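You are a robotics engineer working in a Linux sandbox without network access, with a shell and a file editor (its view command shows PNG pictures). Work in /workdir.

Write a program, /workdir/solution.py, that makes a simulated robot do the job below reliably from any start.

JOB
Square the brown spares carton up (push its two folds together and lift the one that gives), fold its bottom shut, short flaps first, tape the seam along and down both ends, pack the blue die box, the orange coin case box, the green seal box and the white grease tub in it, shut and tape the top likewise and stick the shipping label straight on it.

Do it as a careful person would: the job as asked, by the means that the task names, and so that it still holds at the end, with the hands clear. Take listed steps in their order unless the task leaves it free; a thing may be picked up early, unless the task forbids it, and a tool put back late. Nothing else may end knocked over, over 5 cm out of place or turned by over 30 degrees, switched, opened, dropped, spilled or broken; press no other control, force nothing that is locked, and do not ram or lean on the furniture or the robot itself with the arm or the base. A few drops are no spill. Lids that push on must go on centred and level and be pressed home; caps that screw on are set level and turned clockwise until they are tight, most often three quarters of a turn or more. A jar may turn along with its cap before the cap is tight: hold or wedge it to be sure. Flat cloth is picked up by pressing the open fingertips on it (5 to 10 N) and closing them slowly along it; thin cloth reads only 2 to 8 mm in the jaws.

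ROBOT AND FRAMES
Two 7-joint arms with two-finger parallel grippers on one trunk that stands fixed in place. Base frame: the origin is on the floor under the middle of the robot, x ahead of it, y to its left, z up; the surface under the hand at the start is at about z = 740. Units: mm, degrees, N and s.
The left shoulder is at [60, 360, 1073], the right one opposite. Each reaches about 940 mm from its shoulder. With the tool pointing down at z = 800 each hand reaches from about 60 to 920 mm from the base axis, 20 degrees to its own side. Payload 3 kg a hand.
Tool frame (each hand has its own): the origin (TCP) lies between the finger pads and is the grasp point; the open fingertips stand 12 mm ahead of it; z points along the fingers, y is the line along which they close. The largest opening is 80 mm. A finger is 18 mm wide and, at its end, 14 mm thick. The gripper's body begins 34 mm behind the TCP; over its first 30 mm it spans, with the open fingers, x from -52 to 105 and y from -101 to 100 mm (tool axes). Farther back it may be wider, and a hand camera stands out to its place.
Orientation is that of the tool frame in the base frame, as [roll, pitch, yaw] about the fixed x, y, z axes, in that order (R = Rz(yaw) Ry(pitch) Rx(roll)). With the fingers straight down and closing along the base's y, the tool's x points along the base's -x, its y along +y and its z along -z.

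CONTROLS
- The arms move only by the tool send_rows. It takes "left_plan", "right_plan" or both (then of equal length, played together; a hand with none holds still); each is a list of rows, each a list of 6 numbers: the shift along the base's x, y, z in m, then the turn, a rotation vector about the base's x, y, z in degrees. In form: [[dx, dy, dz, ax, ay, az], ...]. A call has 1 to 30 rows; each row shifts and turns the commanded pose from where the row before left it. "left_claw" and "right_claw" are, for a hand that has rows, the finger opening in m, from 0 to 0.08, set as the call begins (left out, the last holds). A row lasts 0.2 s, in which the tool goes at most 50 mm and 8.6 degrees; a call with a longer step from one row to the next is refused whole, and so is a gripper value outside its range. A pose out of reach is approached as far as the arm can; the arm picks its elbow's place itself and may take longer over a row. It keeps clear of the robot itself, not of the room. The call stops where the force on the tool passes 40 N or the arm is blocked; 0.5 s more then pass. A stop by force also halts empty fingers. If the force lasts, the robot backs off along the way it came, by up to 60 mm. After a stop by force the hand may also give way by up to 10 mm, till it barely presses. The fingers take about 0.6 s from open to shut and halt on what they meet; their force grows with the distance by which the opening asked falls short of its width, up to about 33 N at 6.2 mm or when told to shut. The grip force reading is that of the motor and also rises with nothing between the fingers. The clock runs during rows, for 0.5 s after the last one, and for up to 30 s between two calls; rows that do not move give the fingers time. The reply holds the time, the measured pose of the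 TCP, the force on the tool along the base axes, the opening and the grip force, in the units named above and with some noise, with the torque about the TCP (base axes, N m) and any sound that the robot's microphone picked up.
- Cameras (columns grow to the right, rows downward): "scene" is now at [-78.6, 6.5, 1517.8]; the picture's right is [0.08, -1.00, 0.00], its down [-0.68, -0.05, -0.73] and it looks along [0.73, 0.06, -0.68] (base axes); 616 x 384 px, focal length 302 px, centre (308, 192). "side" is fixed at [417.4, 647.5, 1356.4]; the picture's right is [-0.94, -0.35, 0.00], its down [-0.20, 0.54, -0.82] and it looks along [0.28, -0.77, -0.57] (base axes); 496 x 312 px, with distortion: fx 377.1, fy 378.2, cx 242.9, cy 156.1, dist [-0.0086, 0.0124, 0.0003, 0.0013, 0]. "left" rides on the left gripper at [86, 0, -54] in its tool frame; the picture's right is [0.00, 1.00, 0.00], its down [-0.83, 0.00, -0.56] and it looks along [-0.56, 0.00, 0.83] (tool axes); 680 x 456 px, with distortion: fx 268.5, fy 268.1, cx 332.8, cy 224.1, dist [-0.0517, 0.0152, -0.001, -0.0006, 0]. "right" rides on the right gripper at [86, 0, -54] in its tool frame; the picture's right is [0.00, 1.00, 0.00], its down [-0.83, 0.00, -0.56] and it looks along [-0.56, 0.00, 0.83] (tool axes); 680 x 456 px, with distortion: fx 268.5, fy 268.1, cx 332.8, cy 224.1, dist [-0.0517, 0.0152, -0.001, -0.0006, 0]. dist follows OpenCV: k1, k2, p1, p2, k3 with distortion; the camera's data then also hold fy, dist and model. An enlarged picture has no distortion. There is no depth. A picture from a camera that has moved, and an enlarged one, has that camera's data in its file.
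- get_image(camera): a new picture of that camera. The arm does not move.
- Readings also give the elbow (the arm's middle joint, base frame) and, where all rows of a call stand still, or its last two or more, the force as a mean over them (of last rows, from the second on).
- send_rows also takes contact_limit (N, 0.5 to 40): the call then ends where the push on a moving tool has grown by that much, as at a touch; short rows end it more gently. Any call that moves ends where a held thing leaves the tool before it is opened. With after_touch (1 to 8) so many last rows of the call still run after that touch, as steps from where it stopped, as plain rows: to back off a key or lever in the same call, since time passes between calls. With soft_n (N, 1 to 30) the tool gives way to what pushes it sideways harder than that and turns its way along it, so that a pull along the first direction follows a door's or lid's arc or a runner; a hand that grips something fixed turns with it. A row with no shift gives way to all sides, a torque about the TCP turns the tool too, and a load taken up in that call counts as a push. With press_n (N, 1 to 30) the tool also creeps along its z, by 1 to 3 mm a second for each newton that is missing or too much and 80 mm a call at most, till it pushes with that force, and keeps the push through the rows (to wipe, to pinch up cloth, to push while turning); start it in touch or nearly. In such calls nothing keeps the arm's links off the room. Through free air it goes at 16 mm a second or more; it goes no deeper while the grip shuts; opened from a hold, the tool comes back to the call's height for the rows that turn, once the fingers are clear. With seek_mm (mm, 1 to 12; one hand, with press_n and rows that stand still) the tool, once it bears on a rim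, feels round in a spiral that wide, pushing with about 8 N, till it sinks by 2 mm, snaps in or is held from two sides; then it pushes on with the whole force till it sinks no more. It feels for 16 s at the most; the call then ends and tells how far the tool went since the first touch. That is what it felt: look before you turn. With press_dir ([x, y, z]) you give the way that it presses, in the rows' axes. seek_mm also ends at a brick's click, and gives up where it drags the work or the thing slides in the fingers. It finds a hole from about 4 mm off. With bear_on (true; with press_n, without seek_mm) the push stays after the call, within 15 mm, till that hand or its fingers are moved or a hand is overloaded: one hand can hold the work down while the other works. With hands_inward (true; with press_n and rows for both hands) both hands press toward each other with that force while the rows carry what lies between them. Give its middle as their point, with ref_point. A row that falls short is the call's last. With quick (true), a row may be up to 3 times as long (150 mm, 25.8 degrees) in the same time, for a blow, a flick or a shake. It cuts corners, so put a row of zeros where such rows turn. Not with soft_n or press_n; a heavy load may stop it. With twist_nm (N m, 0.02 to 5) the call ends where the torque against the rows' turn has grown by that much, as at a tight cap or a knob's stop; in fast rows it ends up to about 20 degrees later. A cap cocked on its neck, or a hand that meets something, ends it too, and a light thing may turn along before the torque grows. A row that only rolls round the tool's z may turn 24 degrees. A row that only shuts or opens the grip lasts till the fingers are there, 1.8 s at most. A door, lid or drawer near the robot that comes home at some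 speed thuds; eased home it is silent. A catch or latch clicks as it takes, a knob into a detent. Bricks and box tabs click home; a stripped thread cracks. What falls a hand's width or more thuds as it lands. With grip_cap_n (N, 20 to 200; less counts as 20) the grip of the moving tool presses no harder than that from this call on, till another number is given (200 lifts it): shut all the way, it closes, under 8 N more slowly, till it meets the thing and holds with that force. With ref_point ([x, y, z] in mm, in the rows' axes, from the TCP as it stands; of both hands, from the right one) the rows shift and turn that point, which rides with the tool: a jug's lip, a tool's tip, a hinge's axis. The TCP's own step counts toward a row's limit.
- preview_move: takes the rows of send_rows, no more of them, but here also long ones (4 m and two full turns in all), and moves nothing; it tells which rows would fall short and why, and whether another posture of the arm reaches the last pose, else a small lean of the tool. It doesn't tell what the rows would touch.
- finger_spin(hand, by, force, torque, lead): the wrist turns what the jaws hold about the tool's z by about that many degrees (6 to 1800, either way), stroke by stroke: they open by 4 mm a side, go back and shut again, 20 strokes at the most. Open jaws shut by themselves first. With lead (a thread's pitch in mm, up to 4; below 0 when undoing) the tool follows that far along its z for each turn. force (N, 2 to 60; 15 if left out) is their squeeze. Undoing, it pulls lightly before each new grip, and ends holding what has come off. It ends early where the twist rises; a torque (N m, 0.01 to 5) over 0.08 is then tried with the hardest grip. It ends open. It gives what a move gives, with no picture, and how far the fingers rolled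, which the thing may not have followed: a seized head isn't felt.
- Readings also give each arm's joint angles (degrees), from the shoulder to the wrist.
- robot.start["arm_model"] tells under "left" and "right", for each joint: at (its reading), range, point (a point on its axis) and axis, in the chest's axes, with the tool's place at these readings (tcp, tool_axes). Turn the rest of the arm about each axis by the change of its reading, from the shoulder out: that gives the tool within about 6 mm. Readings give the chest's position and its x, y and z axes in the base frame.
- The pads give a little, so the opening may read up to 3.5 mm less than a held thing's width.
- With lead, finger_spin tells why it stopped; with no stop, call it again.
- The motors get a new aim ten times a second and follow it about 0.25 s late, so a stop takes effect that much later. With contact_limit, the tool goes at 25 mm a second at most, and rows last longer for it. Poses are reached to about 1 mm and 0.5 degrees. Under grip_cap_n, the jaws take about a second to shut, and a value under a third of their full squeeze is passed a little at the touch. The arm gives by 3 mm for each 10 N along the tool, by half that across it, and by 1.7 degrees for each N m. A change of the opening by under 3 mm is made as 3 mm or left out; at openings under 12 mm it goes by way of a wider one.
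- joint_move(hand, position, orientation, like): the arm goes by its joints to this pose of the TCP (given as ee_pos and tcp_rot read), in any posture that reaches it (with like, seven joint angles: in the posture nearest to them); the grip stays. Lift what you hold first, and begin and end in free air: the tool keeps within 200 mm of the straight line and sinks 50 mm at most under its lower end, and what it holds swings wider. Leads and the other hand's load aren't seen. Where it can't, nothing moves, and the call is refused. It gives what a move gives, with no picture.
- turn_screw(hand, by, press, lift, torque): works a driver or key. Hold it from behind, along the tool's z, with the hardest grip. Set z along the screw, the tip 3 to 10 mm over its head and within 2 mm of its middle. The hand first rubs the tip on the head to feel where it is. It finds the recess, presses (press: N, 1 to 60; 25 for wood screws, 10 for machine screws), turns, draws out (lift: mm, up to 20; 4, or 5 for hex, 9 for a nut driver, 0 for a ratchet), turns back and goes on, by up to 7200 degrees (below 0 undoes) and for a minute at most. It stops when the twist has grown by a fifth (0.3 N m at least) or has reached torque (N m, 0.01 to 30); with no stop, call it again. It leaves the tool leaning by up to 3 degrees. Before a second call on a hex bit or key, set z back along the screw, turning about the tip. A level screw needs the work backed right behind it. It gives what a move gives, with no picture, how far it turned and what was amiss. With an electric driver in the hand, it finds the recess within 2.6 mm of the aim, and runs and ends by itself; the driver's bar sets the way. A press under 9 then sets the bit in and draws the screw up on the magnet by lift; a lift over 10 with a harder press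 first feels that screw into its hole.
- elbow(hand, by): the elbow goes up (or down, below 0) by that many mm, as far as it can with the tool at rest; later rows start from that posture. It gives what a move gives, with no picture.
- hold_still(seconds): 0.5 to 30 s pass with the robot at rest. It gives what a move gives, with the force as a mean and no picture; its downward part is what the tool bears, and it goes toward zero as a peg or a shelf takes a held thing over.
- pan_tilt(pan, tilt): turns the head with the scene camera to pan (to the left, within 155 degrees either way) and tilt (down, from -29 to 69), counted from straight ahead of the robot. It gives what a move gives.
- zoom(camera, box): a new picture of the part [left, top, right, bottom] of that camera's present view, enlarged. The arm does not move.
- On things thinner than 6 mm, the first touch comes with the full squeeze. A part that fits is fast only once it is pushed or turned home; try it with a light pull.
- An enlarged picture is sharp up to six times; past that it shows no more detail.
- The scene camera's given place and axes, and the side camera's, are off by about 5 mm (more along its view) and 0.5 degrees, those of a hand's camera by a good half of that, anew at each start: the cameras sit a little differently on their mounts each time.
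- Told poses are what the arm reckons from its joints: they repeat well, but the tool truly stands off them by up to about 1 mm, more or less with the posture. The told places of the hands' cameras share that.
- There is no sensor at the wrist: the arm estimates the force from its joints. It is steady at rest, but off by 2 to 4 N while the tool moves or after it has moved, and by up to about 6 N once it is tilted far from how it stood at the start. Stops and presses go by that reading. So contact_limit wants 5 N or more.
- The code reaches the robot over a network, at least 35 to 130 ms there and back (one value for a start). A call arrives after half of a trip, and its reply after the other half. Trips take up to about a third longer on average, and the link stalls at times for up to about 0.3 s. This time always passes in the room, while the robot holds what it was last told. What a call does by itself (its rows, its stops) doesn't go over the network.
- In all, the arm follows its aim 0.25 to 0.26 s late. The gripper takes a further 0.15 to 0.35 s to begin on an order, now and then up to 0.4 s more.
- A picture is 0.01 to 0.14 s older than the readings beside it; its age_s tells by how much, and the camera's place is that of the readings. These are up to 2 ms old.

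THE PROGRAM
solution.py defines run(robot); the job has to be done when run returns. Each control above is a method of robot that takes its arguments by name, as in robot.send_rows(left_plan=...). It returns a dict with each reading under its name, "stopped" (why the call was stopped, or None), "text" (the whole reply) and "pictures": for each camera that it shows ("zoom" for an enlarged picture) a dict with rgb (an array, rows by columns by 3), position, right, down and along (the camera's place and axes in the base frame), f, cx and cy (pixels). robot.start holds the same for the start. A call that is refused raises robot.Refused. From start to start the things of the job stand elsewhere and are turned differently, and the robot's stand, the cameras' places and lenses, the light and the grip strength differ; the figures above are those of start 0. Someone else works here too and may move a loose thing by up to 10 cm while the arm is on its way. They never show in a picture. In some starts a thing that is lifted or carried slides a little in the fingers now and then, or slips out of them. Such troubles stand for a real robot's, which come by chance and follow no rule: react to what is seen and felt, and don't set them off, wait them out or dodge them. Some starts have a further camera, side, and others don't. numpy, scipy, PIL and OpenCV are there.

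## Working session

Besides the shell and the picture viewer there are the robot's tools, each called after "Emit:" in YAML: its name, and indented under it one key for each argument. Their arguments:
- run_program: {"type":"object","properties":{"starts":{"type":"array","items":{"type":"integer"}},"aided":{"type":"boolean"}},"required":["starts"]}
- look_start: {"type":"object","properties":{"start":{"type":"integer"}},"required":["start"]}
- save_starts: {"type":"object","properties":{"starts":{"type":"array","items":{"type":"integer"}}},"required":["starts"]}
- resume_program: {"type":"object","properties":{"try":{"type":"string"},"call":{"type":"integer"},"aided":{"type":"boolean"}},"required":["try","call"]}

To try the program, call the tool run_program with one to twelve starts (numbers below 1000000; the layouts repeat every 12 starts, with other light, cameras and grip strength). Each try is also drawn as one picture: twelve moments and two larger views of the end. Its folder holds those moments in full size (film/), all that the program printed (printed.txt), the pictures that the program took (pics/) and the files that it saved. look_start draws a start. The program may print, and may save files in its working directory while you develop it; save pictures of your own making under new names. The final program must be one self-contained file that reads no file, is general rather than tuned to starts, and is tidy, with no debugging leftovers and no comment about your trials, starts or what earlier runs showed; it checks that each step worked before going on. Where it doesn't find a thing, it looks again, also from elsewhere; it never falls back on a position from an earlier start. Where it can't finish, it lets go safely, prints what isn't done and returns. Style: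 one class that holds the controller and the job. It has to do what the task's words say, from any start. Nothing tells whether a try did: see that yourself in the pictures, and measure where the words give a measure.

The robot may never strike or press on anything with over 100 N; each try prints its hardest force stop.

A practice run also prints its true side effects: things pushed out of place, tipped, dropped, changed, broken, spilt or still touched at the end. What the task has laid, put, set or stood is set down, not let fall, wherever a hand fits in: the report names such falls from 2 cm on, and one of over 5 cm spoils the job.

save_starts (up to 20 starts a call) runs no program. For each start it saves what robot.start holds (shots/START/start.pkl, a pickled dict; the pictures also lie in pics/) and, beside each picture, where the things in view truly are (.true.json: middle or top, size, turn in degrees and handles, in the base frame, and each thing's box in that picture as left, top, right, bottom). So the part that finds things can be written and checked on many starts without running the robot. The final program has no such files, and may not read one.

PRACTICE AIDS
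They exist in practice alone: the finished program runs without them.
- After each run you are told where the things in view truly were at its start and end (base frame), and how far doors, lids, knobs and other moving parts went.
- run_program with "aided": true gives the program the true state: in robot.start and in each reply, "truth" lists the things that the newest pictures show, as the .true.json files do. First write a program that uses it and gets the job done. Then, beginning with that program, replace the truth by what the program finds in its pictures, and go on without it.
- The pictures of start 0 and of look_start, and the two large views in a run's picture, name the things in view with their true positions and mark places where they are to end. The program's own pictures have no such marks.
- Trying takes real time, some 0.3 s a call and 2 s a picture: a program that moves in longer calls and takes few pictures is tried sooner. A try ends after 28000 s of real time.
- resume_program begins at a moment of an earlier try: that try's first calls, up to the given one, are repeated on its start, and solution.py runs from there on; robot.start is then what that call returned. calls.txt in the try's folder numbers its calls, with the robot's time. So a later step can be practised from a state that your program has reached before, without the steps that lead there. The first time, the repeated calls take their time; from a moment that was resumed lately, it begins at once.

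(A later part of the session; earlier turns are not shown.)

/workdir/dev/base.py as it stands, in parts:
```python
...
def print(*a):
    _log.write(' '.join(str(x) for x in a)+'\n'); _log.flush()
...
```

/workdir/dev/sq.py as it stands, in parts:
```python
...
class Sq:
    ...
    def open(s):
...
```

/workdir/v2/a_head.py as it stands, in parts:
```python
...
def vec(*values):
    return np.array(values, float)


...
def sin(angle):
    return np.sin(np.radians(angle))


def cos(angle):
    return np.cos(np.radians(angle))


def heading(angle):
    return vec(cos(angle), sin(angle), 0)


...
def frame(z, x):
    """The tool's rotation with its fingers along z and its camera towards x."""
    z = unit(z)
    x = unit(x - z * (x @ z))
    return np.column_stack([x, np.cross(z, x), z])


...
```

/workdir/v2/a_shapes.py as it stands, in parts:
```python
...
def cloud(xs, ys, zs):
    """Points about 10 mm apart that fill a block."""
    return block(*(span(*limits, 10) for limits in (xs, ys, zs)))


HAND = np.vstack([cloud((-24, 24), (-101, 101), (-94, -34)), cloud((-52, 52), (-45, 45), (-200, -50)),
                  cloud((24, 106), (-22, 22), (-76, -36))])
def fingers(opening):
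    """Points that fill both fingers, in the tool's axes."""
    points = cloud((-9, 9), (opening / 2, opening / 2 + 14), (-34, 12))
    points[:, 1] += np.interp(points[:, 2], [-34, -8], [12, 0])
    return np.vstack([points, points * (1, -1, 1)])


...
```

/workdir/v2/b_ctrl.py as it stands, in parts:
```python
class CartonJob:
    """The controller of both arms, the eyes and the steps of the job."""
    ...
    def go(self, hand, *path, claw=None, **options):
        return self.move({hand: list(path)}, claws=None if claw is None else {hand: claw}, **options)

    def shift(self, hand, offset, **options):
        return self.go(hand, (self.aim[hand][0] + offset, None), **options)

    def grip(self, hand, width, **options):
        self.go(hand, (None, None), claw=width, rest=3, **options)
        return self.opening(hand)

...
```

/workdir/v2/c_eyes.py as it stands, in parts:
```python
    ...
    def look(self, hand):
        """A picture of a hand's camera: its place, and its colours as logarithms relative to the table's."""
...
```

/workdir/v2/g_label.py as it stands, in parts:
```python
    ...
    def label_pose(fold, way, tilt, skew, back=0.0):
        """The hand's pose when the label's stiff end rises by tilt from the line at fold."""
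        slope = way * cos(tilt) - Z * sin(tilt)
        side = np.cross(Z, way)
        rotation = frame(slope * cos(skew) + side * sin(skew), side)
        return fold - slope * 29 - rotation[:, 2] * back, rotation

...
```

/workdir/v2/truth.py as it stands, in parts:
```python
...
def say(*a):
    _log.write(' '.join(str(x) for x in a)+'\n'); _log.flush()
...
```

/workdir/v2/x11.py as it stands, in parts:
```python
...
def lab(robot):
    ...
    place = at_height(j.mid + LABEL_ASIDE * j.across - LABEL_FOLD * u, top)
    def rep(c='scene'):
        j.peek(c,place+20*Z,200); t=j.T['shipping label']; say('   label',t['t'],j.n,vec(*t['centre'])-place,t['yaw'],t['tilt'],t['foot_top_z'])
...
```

View /tmp/m.png

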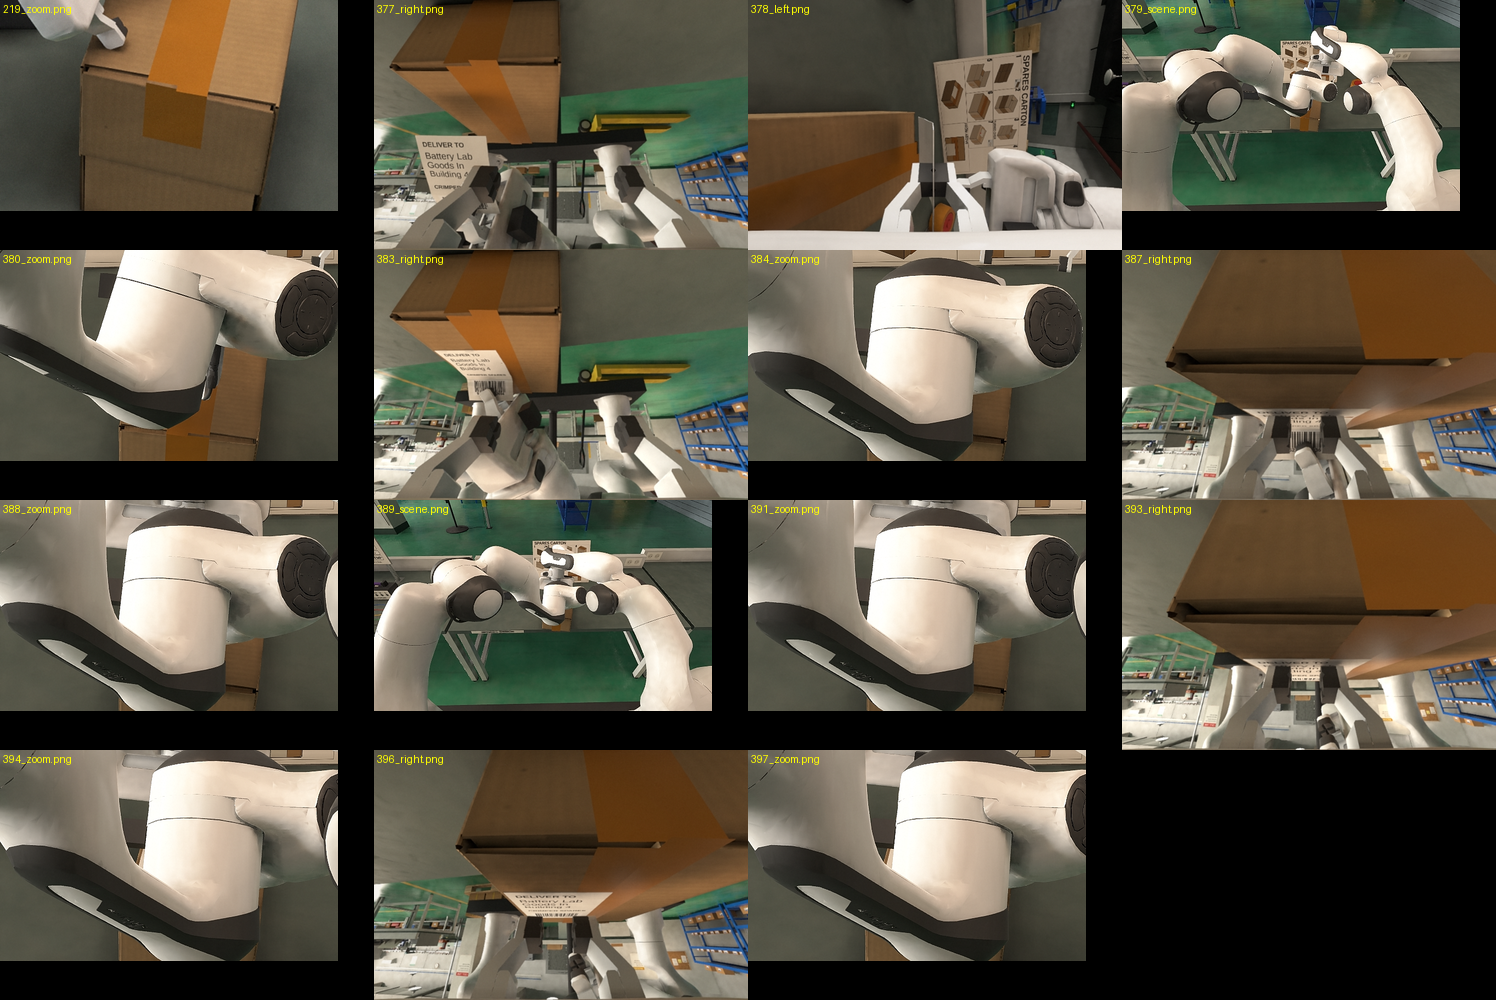

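```bash
cd /workdir; grep -h "  label \[" runs/056_start*/log.txt | awk '!s[int($2/5) int($3/5)]++' | head -0; for s in 12 13 14 15 17 18 19 20 22; do grep "  label \[" runs/056_start$s/log.txt | tail -1 | cut -c1-40; done | tr '\n' ';'; cat > /tmp/p.py <<'E'
exec(open('/workdir/dev/off.py').read())
from scipy.spatial import cKDTree
WR=cloud((-50,50),(-50,50),(-290,-200))
res=[]
for lean in (20,30,35,40,45):
  for yaw in (0,15,30,45,60):
    for v in (15,30):
      inward=heading(90+yaw)
      R=frame(inward*sin(lean)-Z*cos(lean),inward)
      f=-np.sign(R[0,1]); tip=vec(-9,f*47,12)
      p=vec(46,v,0)-R@tip
      pts=np.vstack([HAND,fingers(80),WR])@R.T+p
      body=HAND@R.T+p; low=body[(abs(body[:,0])<115)&(abs(body[:,1])<80),2].min()
      ds=[]
      for sk in (0,15,30,45):
        d=1e9
        for back in (0,60):
          lp,lR=CartonJob.label_pose(vec(-19,35,2),X,53,sk,back)
          L=np.vstack([HAND,fingers(14),WR])@lR.T+lp
          d=min(d,cKDTree(L).query(pts)[0].min())
        ds.append(d)
      res.append((min(ds),lean,yaw,v,np.round(ds),round(low),p.round()))
for r in sorted(res,key=lambda r:-r[0])[:14]: print(r[1:])
E
python3 /tmp/p.py
```

```text
  label [820.2 261.5 815. ] -5.1 err [ 0;  label [872.2  54.4 815. ] -3.8 err [ 0;  label [850.3  88.6 815. ] 23.5 err [-2;  label [837.7 -25.9 815. ] 20.3 err [-0;  label [856.8 -24.  815. ] -17.8 err [ ;  label [824.2  89.2 815. ] 0.1 err [-1.;  label [836.9  30.4 815. ] 2.9 err [ 0.;  label [818.5 148.7 815. ] 3.2 err [-0.;  label [833.   38.1 815. ] -8.9 err [-3;(45, 45, 30, array([21., 29., 27., 16.]), 13, array([81., 62., 15.]))
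(45, 30, 15, array([22., 28., 21., 13.]), 13, array([88., 37., 15.]))
(40, 60, 30, array([12., 21., 27., 16.]), 20, array([70., 70., 15.]))
(45, 60, 30, array([11., 21., 31., 23.]), 13, array([71., 70., 15.]))
(40, 30, 15, array([23., 24., 20., 11.]), 20, array([87., 38., 15.]))
(35, 45, 15, array([10., 19., 19., 12.]), 26, array([79., 49., 15.]))
(40, 45, 15, array([10., 19., 22., 15.]), 20, array([80., 48., 15.]))
(40, 45, 30, array([21., 29., 20., 10.]), 20, array([80., 63., 15.]))
(45, 45, 15, array([10., 19., 24., 17.]), 13, array([81., 47., 15.]))
(35, 60, 30, array([13., 21., 20., 10.]), 26, array([69., 71., 15.]))
(45, 30, 30, array([30., 27., 17.,  7.]), 13, array([88., 52., 15.]))
(35, 30, 15, array([23., 22., 16.,  7.]), 26, array([86., 39., 15.]))
(30, 45, 15, array([10., 17., 14.,  5.]), 32, array([78., 50., 15.]))
(45, 60, 15, array([ 5., 10., 18., 22.]), 13, array([71., 55., 15.]))
```

```bash
cd /workdir; python3 - <<'E'
s=open('/workdir/v2/x11.py').read()
a=s.index("    def rep(c='scene')"); b=s.index("def run")
s=s[:a]+'''    place[2]=847.8+UP
    def rep(c='left'):
        j.look(c); t=j.T['shipping label']; say('   label',t['t'],j.n,vec(*t['centre'])-place,t['yaw'],t['tilt'],t['foot_top_z'])
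    j.go('left', *[j.label_pose(place + ahead * u + above * Z, u, tilt,skew) for ahead, above, tilt in
                          ((29, 64, 35), (27, 56, 35), (17, 45, 38), (8, 30, 44), (2, 14, 50), (0, 2, 53))], step=3, spin=3, rest=2)
    j.grip('left',14)
    if LEVEL:
        for k in range(4): j.shift('left',-10*u,step=3); rep()
        j.shift('left',-30*u+50*Z); rep()
    else:
        j.go('left', j.label_pose(place + 2 * Z, u, 53,skew, 60), step=4,rest=1); rep()
UP,LEVEL=0,0
'''+s[b:]
open('/workdir/v2/x11.py','w').write(s)
E
v2/mk x11.py
```

```text
(no output)
```

Emit:
resume_program:
  try: "056_start12"
  call: 323
  aided: true

```text
start 12: the program ran to its end; ended at 751 s after 5 calls; force stops 0; side effects: none; picture: runs/062_start12/film.png
truly, at the start (base frame, mm): brown spares carton middle [731.0, -161.0, 742.0], turned -105.0 degrees; blue die box middle [618.0, 131.0, 760.0], turned -73.0 degrees; brown spares carton inside top [688.0, -149.0, 818.0], turned -105.0 degrees; orange coin case box middle [624.0, 32.0, 757.0], turned -41.0 degrees; green seal box middle [724.0, 100.0, 752.0], turned -23.0 degrees; white grease tub middle [645.0, 223.0, 759.0], turned 169.0 degrees; shipping label middle [839.0, 260.0, 815.0], turned -95.0 degrees; brown spares carton back bottom flap middle [607.0, -283.0, 751.0], turned to 0.0 degrees (shut 90.0, open 0.0); brown spares carton right bottom flap middle [602.0, -318.0, 744.0], turned to -0.0 degrees (shut 90.0, open 0.0); brown spares carton front bottom flap middle [645.0, -138.0, 742.0], turned to 0.0 degrees (shut 90.0, open 0.0); brown spares carton left bottom flap middle [658.0, -105.0, 748.0], turned to 0.0 degrees (shut 90.0, open 0.0); brown spares carton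 back wall middle [693.0, -306.0, 751.0], turned to 178.0 degrees (shut 90.0, open 0.0); brown spares carton left wall middle [740.0, -127.0, 748.0], turned to 2.0 degrees (shut 90.0, open 0.0); brown spares carton back top flap middle [779.0, -328.0, 751.0], turned to 0.0 degrees (shut 90.0, open 0.0)
truly, at the end (base frame, mm): brown spares carton middle [637.0, -184.0, 792.0], turned 168.0 degrees; shipping label middle [657.0, -74.0, 845.0], turned -101.0 degrees; brown spares carton right top flap middle [578.0, -91.0, 839.0], turned to 89.9 degrees (shut 90.0, open 0.0); brown spares carton back top flap middle [654.0, -70.0, 843.0], turned to 90.1 degrees (shut 90.0, open 0.0); brown spares carton front top flap middle [645.0, -147.0, 843.0], turned to 90.2 degrees (shut 90.0, open 0.0); brown spares carton right wall middle [540.0, -85.0, 792.0], turned to 87.5 degrees (shut 90.0, open 0.0); brown spares carton back wall middle [662.0, -32.0, 792.0], turned to 92.5 degrees (shut 90.0, open 0.0); brown spares carton left top flap middle [721.0, -125.0, 838.0], turned to 91.4 degrees (shut 90.0, open 0.0); brown spares carton back bottom flap middle [654.0, -70.0, 742.0], turned to 90.0 degrees (shut 90.0, open 0.0); brown spares carton front bottom flap middle [645.0, -146.0, 742.0], turned to 90.0 degrees (shut 90.0, open 0.0); brown spares carton left wall middle [759.0, -131.0, 792.0], turned to 87.5 degrees (shut 90.0, open 0.0)
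truly, parts that move: brown spares carton back bottom flap turns from 90 (shut) to 0 (open) degrees: 0 at the start, 0 to 90 on the way, 90 at the end; brown spares carton right bottom flap turns from 90 (shut) to 0 (open) degrees: -0 at the start, -0 to -0 on the way, -0 at the end; brown spares carton front bottom flap turns from 90 (shut) to 0 (open) degrees: 0 at the start, 0 to 90 on the way, 90 at the end; brown spares carton left bottom flap turns from 90 (shut) to 0 (open) degrees: 0 at the start, 0 to 0 on the way, 0 at the end; brown spares carton back wall turns from 90 (shut) to 0 (open) degrees: 178 at the start, 92.5 to 178 on the way, 92.5 at the end; brown spares carton left wall turns from 90 (shut) to 0 (open) degrees: 2 at the start, 2 to 87.5 on the way, 87.5 at the end; brown spares carton back top flap turns from 90 (shut) to 0 (open) degrees: 0 at the start, 0 to 90.2 on the way, 90.1 at the end; brown spares carton front top flap turns from 90 (shut) to 0 (open) degrees: 90.2 at the start, 90.2 to 90.2 on the way, 90.2 at the end
```

```bash
cd /workdir; cat runs/062_start12/log.txt | cut -c1-200; sed -i 's/^UP,LEVEL=.*/UP,LEVEL=0,1/' v2/x11.py; v2/mk x11.py
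```

```text
#318 745s lab l[623 -67 873] w0 
#319 747s lab l[623 -67 873] w14 
#320 751s lab l[586 -88 915] F[ 1  0 -4] w14 
   label 321 321 [16.6 -3.9 -2.8] -101.0 0 [845.0, 845.0]
```

Emit:
resume_program:
  try: "056_start12"
  call: 323
  aided: true

```text
start 12: the program ran to its end; ended at 754 s after 13 calls; force stops 0; side effects: none; picture: runs/063_start12/film.png
truly, at the start (base frame, mm): brown spares carton middle [731.0, -161.0, 742.0], turned -105.0 degrees; blue die box middle [618.0, 131.0, 760.0], turned -73.0 degrees; brown spares carton inside top [688.0, -149.0, 818.0], turned -105.0 degrees; orange coin case box middle [624.0, 32.0, 757.0], turned -41.0 degrees; green seal box middle [724.0, 100.0, 752.0], turned -23.0 degrees; white grease tub middle [645.0, 223.0, 759.0], turned 169.0 degrees; shipping label middle [839.0, 260.0, 815.0], turned -95.0 degrees; brown spares carton back bottom flap middle [607.0, -283.0, 751.0], turned to 0.0 degrees (shut 90.0, open 0.0); brown spares carton right bottom flap middle [602.0, -318.0, 744.0], turned to -0.0 degrees (shut 90.0, open 0.0); brown spares carton front bottom flap middle [645.0, -138.0, 742.0], turned to 0.0 degrees (shut 90.0, open 0.0); brown spares carton left bottom flap middle [658.0, -105.0, 748.0], turned to 0.0 degrees (shut 90.0, open 0.0); brown spares carton back wall middle [693.0, -306.0, 751.0], turned to 178.0 degrees (shut 90.0, open 0.0); brown spares carton left wall middle [740.0, -127.0, 748.0], turned to 2.0 degrees (shut 90.0, open 0.0); brown spares carton back top flap middle [779.0, -328.0, 751.0], turned to 0.0 degrees (shut 90.0, open 0.0)
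truly, at the end (base frame, mm): brown spares carton middle [637.0, -184.0, 792.0], turned 168.0 degrees; shipping label middle [657.0, -74.0, 845.0], turned -101.0 degrees; brown spares carton right top flap middle [578.0, -91.0, 839.0], turned to 89.9 degrees (shut 90.0, open 0.0); brown spares carton back top flap middle [655.0, -70.0, 843.0], turned to 90.1 degrees (shut 90.0, open 0.0); brown spares carton right wall middle [541.0, -84.0, 792.0], turned to 87.5 degrees (shut 90.0, open 0.0); brown spares carton front top flap middle [645.0, -146.0, 843.0], turned to 90.2 degrees (shut 90.0, open 0.0); brown spares carton back wall middle [663.0, -32.0, 792.0], turned to 92.5 degrees (shut 90.0, open 0.0); brown spares carton right bottom flap middle [578.0, -91.0, 745.0], turned to 89.7 degrees (shut 90.0, open 0.0); brown spares carton left top flap middle [722.0, -125.0, 838.0], turned to 91.4 degrees (shut 90.0, open 0.0); brown spares carton back bottom flap middle [655.0, -69.0, 742.0], turned to 90.0 degrees (shut 90.0, open 0.0); brown spares carton front bottom flap middle [645.0, -146.0, 742.0], turned to 90.0 degrees (shut 90.0, open 0.0); brown spares carton left wall middle [759.0, -131.0, 792.0], turned to 87.5 degrees (shut 90.0, open 0.0)
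truly, parts that move: brown spares carton back bottom flap turns from 90 (shut) to 0 (open) degrees: 0 at the start, 0 to 90 on the way, 90 at the end; brown spares carton right bottom flap turns from 90 (shut) to 0 (open) degrees: -0 at the start, -0 to 89.7 on the way, 89.7 at the end; brown spares carton front bottom flap turns from 90 (shut) to 0 (open) degrees: 0 at the start, 0 to 90 on the way, 90 at the end; brown spares carton left bottom flap turns from 90 (shut) to 0 (open) degrees: 0 at the start, 0 to 0 on the way, 0 at the end; brown spares carton back wall turns from 90 (shut) to 0 (open) degrees: 178 at the start, 92.5 to 178 on the way, 92.5 at the end; brown spares carton left wall turns from 90 (shut) to 0 (open) degrees: 2 at the start, 2 to 87.5 on the way, 87.5 at the end; brown spares carton back top flap turns from 90 (shut) to 0 (open) degrees: 0 at the start, 0 to 90.2 on the way, 90.1 at the end; brown spares carton front top flap turns from 90 (shut) to 0 (open) degrees: 90.2 at the start, 90.2 to 90.2 on the way, 90.2 at the end
```

```bash
cd /workdir; cat runs/063_start12/log.txt | cut -c1-200
```

```text
#318 745s lab l[623 -67 873] F[ 0  0 -4] w0 
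#319 747s lab l[622 -67 873] F[ 0  0 -4] w14 
#320 749s lab l[612 -64 873] w14 
   label 321 321 [18.6 -3.9 10.2] -101.0 13 [845.0, 871.0]
#322 750s lab l[603 -63 873] w14 
   label 323 323 [17.6 -3.9  5.2] -101.0 8 [845.0, 861.0]
#324 752s lab l[593 -61 873] F[ 0  0 -4] w14 
   label 325 325 [16.6 -3.9 -2.8] -101.0 0 [845.0, 846.0]
#326 753s lab l[583 -60 873] F[ 1  0 -4] w14 
   label 327 327 [16.6 -3.9 -2.8] -101.0 0 [845.0, 846.0]
#328 754s lab l[553 -53 923] w14 
   label 329 329 [16.6 -3.9 -2.8] -101.0 0 [845.0, 846.0]
```

```bash
cd /workdir; sed -i 's/^UP,LEVEL=.*/UP,LEVEL=10,0/' v2/x11.py; v2/mk x11.py
```

```text
(no output)
```

Emit:
resume_program:
  try: "056_start12"
  call: 323
  aided: true

```text
start 12: the program ran to its end; ended at 750 s after 5 calls; force stops 0; side effects: none; picture: runs/064_start12/film.png
truly, at the start (base frame, mm): brown spares carton middle [731.0, -161.0, 742.0], turned -105.0 degrees; blue die box middle [618.0, 131.0, 760.0], turned -73.0 degrees; brown spares carton inside top [688.0, -149.0, 818.0], turned -105.0 degrees; orange coin case box middle [624.0, 32.0, 757.0], turned -41.0 degrees; green seal box middle [724.0, 100.0, 752.0], turned -23.0 degrees; white grease tub middle [645.0, 223.0, 759.0], turned 169.0 degrees; shipping label middle [839.0, 260.0, 815.0], turned -95.0 degrees; brown spares carton back bottom flap middle [607.0, -283.0, 751.0], turned to 0.0 degrees (shut 90.0, open 0.0); brown spares carton right bottom flap middle [602.0, -318.0, 744.0], turned to -0.0 degrees (shut 90.0, open 0.0); brown spares carton front bottom flap middle [645.0, -138.0, 742.0], turned to 0.0 degrees (shut 90.0, open 0.0); brown spares carton left bottom flap middle [658.0, -105.0, 748.0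], turned to 0.0 degrees (shut 90.0, open 0.0); brown spares carton back wall middle [693.0, -306.0, 751.0], turned to 178.0 degrees (shut 90.0, open 0.0); brown spares carton left wall middle [740.0, -127.0, 748.0], turned to 2.0 degrees (shut 90.0, open 0.0); brown spares carton back top flap middle [779.0, -328.0, 751.0], turned to 0.0 degrees (shut 90.0, open 0.0)
truly, at the end (base frame, mm): brown spares carton middle [637.0, -184.0, 792.0], turned 168.0 degrees; shipping label middle [655.0, -74.0, 845.0], turned -101.0 degrees; brown spares carton right top flap middle [578.0, -91.0, 839.0], turned to 89.9 degrees (shut 90.0, open 0.0); brown spares carton back top flap middle [655.0, -70.0, 843.0], turned to 90.1 degrees (shut 90.0, open 0.0); brown spares carton front top flap middle [645.0, -146.0, 843.0], turned to 90.2 degrees (shut 90.0, open 0.0); brown spares carton right wall middle [540.0, -84.0, 792.0], turned to 87.5 degrees (shut 90.0, open 0.0); brown spares carton back wall middle [663.0, -32.0, 792.0], turned to 92.5 degrees (shut 90.0, open 0.0); brown spares carton left top flap middle [722.0, -125.0, 838.0], turned to 91.4 degrees (shut 90.0, open 0.0); brown spares carton back bottom flap middle [655.0, -70.0, 742.0], turned to 90.0 degrees (shut 90.0, open 0.0); brown spares carton front bottom flap middle [645.0, -146.0, 742.0], turned to 90.0 degrees (shut 90.0, open 0.0); brown spares carton left wall middle [759.0, -131.0, 792.0], turned to 87.5 degrees (shut 90.0, open 0.0)
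truly, parts that move: brown spares carton back bottom flap turns from 90 (shut) to 0 (open) degrees: 0 at the start, 0 to 90 on the way, 90 at the end; brown spares carton right bottom flap turns from 90 (shut) to 0 (open) degrees: -0 at the start, -0 to -0 on the way, -0 at the end; brown spares carton front bottom flap turns from 90 (shut) to 0 (open) degrees: 0 at the start, 0 to 90 on the way, 90 at the end; brown spares carton left bottom flap turns from 90 (shut) to 0 (open) degrees: 0 at the start, 0 to 0 on the way, 0 at the end; brown spares carton back wall turns from 90 (shut) to 0 (open) degrees: 178 at the start, 92.5 to 178 on the way, 92.5 at the end; brown spares carton left wall turns from 90 (shut) to 0 (open) degrees: 2 at the start, 2 to 87.5 on the way, 87.5 at the end; brown spares carton back top flap turns from 90 (shut) to 0 (open) degrees: 0 at the start, 0 to 90.2 on the way, 90.1 at the end; brown spares carton front top flap turns from 90 (shut) to 0 (open) degrees: 90.2 at the start, 90.2 to 90.2 on the way, 90.2 at the end
```

```bash
cd /workdir; cat runs/064_start12/log.txt | cut -c1-200; sed -i 's/^UP,LEVEL=.*/UP,LEVEL=10,1/' v2/x11.py; v2/mk x11.py
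```

```text
#318 744s lab l[623 -68 883] w0 
#319 746s lab l[623 -68 884] w14 
#320 750s lab l[587 -89 925] w14 
   label 321 321 [ 14.6  -3.9 -12.8] -101.0 0 [845.0, 845.0]
```

Emit:
resume_program:
  try: "056_start12"
  call: 323
  aided: true

```text
start 12: the program ran to its end; ended at 753 s after 13 calls; force stops 0; side effects: none; picture: runs/065_start12/film.png
truly, at the start (base frame, mm): brown spares carton middle [731.0, -161.0, 742.0], turned -105.0 degrees; blue die box middle [618.0, 131.0, 760.0], turned -73.0 degrees; brown spares carton inside top [688.0, -149.0, 818.0], turned -105.0 degrees; orange coin case box middle [624.0, 32.0, 757.0], turned -41.0 degrees; green seal box middle [724.0, 100.0, 752.0], turned -23.0 degrees; white grease tub middle [645.0, 223.0, 759.0], turned 169.0 degrees; shipping label middle [839.0, 260.0, 815.0], turned -95.0 degrees; brown spares carton back bottom flap middle [607.0, -283.0, 751.0], turned to 0.0 degrees (shut 90.0, open 0.0); brown spares carton right bottom flap middle [602.0, -318.0, 744.0], turned to -0.0 degrees (shut 90.0, open 0.0); brown spares carton front bottom flap middle [645.0, -138.0, 742.0], turned to 0.0 degrees (shut 90.0, open 0.0); brown spares carton left bottom flap middle [658.0, -105.0, 748.0], turned to 0.0 degrees (shut 90.0, open 0.0); brown spares carton back wall middle [693.0, -306.0, 751.0], turned to 178.0 degrees (shut 90.0, open 0.0); brown spares carton left wall middle [740.0, -127.0, 748.0], turned to 2.0 degrees (shut 90.0, open 0.0); brown spares carton back top flap middle [779.0, -328.0, 751.0], turned to 0.0 degrees (shut 90.0, open 0.0)
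truly, at the end (base frame, mm): brown spares carton middle [637.0, -184.0, 792.0], turned 168.0 degrees; shipping label middle [655.0, -74.0, 845.0], turned -101.0 degrees; brown spares carton right top flap middle [578.0, -91.0, 839.0], turned to 89.9 degrees (shut 90.0, open 0.0); brown spares carton back top flap middle [655.0, -70.0, 843.0], turned to 90.1 degrees (shut 90.0, open 0.0); brown spares carton right wall middle [540.0, -84.0, 792.0], turned to 87.5 degrees (shut 90.0, open 0.0); brown spares carton front top flap middle [645.0, -146.0, 843.0], turned to 90.2 degrees (shut 90.0, open 0.0); brown spares carton back wall middle [663.0, -32.0, 792.0], turned to 92.5 degrees (shut 90.0, open 0.0); brown spares carton right bottom flap middle [578.0, -91.0, 745.0], turned to 89.7 degrees (shut 90.0, open 0.0); brown spares carton left top flap middle [721.0, -125.0, 838.0], turned to 91.4 degrees (shut 90.0, open 0.0); brown spares carton back bottom flap middle [655.0, -70.0, 742.0], turned to 90.0 degrees (shut 90.0, open 0.0); brown spares carton front bottom flap middle [645.0, -146.0, 742.0], turned to 90.0 degrees (shut 90.0, open 0.0); brown spares carton left wall middle [759.0, -131.0, 792.0], turned to 87.5 degrees (shut 90.0, open 0.0)
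truly, parts that move: brown spares carton back bottom flap turns from 90 (shut) to 0 (open) degrees: 0 at the start, 0 to 90 on the way, 90 at the end; brown spares carton right bottom flap turns from 90 (shut) to 0 (open) degrees: -0 at the start, -0 to 89.7 on the way, 89.7 at the end; brown spares carton front bottom flap turns from 90 (shut) to 0 (open) degrees: 0 at the start, 0 to 90 on the way, 90 at the end; brown spares carton left bottom flap turns from 90 (shut) to 0 (open) degrees: 0 at the start, 0 to 0 on the way, 0 at the end; brown spares carton back wall turns from 90 (shut) to 0 (open) degrees: 178 at the start, 92.5 to 178 on the way, 92.5 at the end; brown spares carton left wall turns from 90 (shut) to 0 (open) degrees: 2 at the start, 2 to 87.5 on the way, 87.5 at the end; brown spares carton back top flap turns from 90 (shut) to 0 (open) degrees: 0 at the start, 0 to 90.2 on the way, 90.1 at the end; brown spares carton front top flap turns from 90 (shut) to 0 (open) degrees: 90.2 at the start, 90.2 to 90.2 on the way, 90.2 at the end
```

```bash
cd /workdir; cat runs/065_start12/log.txt | cut -c1-200
```

```text
#318 744s lab l[623 -68 884] w0 
#319 746s lab l[623 -68 883] w14 
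#320 748s lab l[613 -66 883] F[ 0  0 -4] w14 
   label 321 321 [17.6 -4.9  4.2] -101.0 19 [845.0, 880.0]
#322 749s lab l[603 -64 883] w14 
   label 323 323 [16.6 -4.9  0.2] -101.0 14 [845.0, 872.0]
#324 751s lab l[593 -62 883] w14 
   label 325 325 [ 14.6  -3.9 -12.8] -101.0 0 [845.0, 845.0]
#326 752s lab l[583 -59 883] F[ 1  0 -4] w14 
   label 327 327 [ 14.6  -3.9 -12.8] -101.0 0 [845.0, 845.0]
#328 753s lab l[553 -53 933] w14 
   label 329 329 [ 14.6  -3.9 -12.8] -101.0 0 [845.0, 845.0]
```

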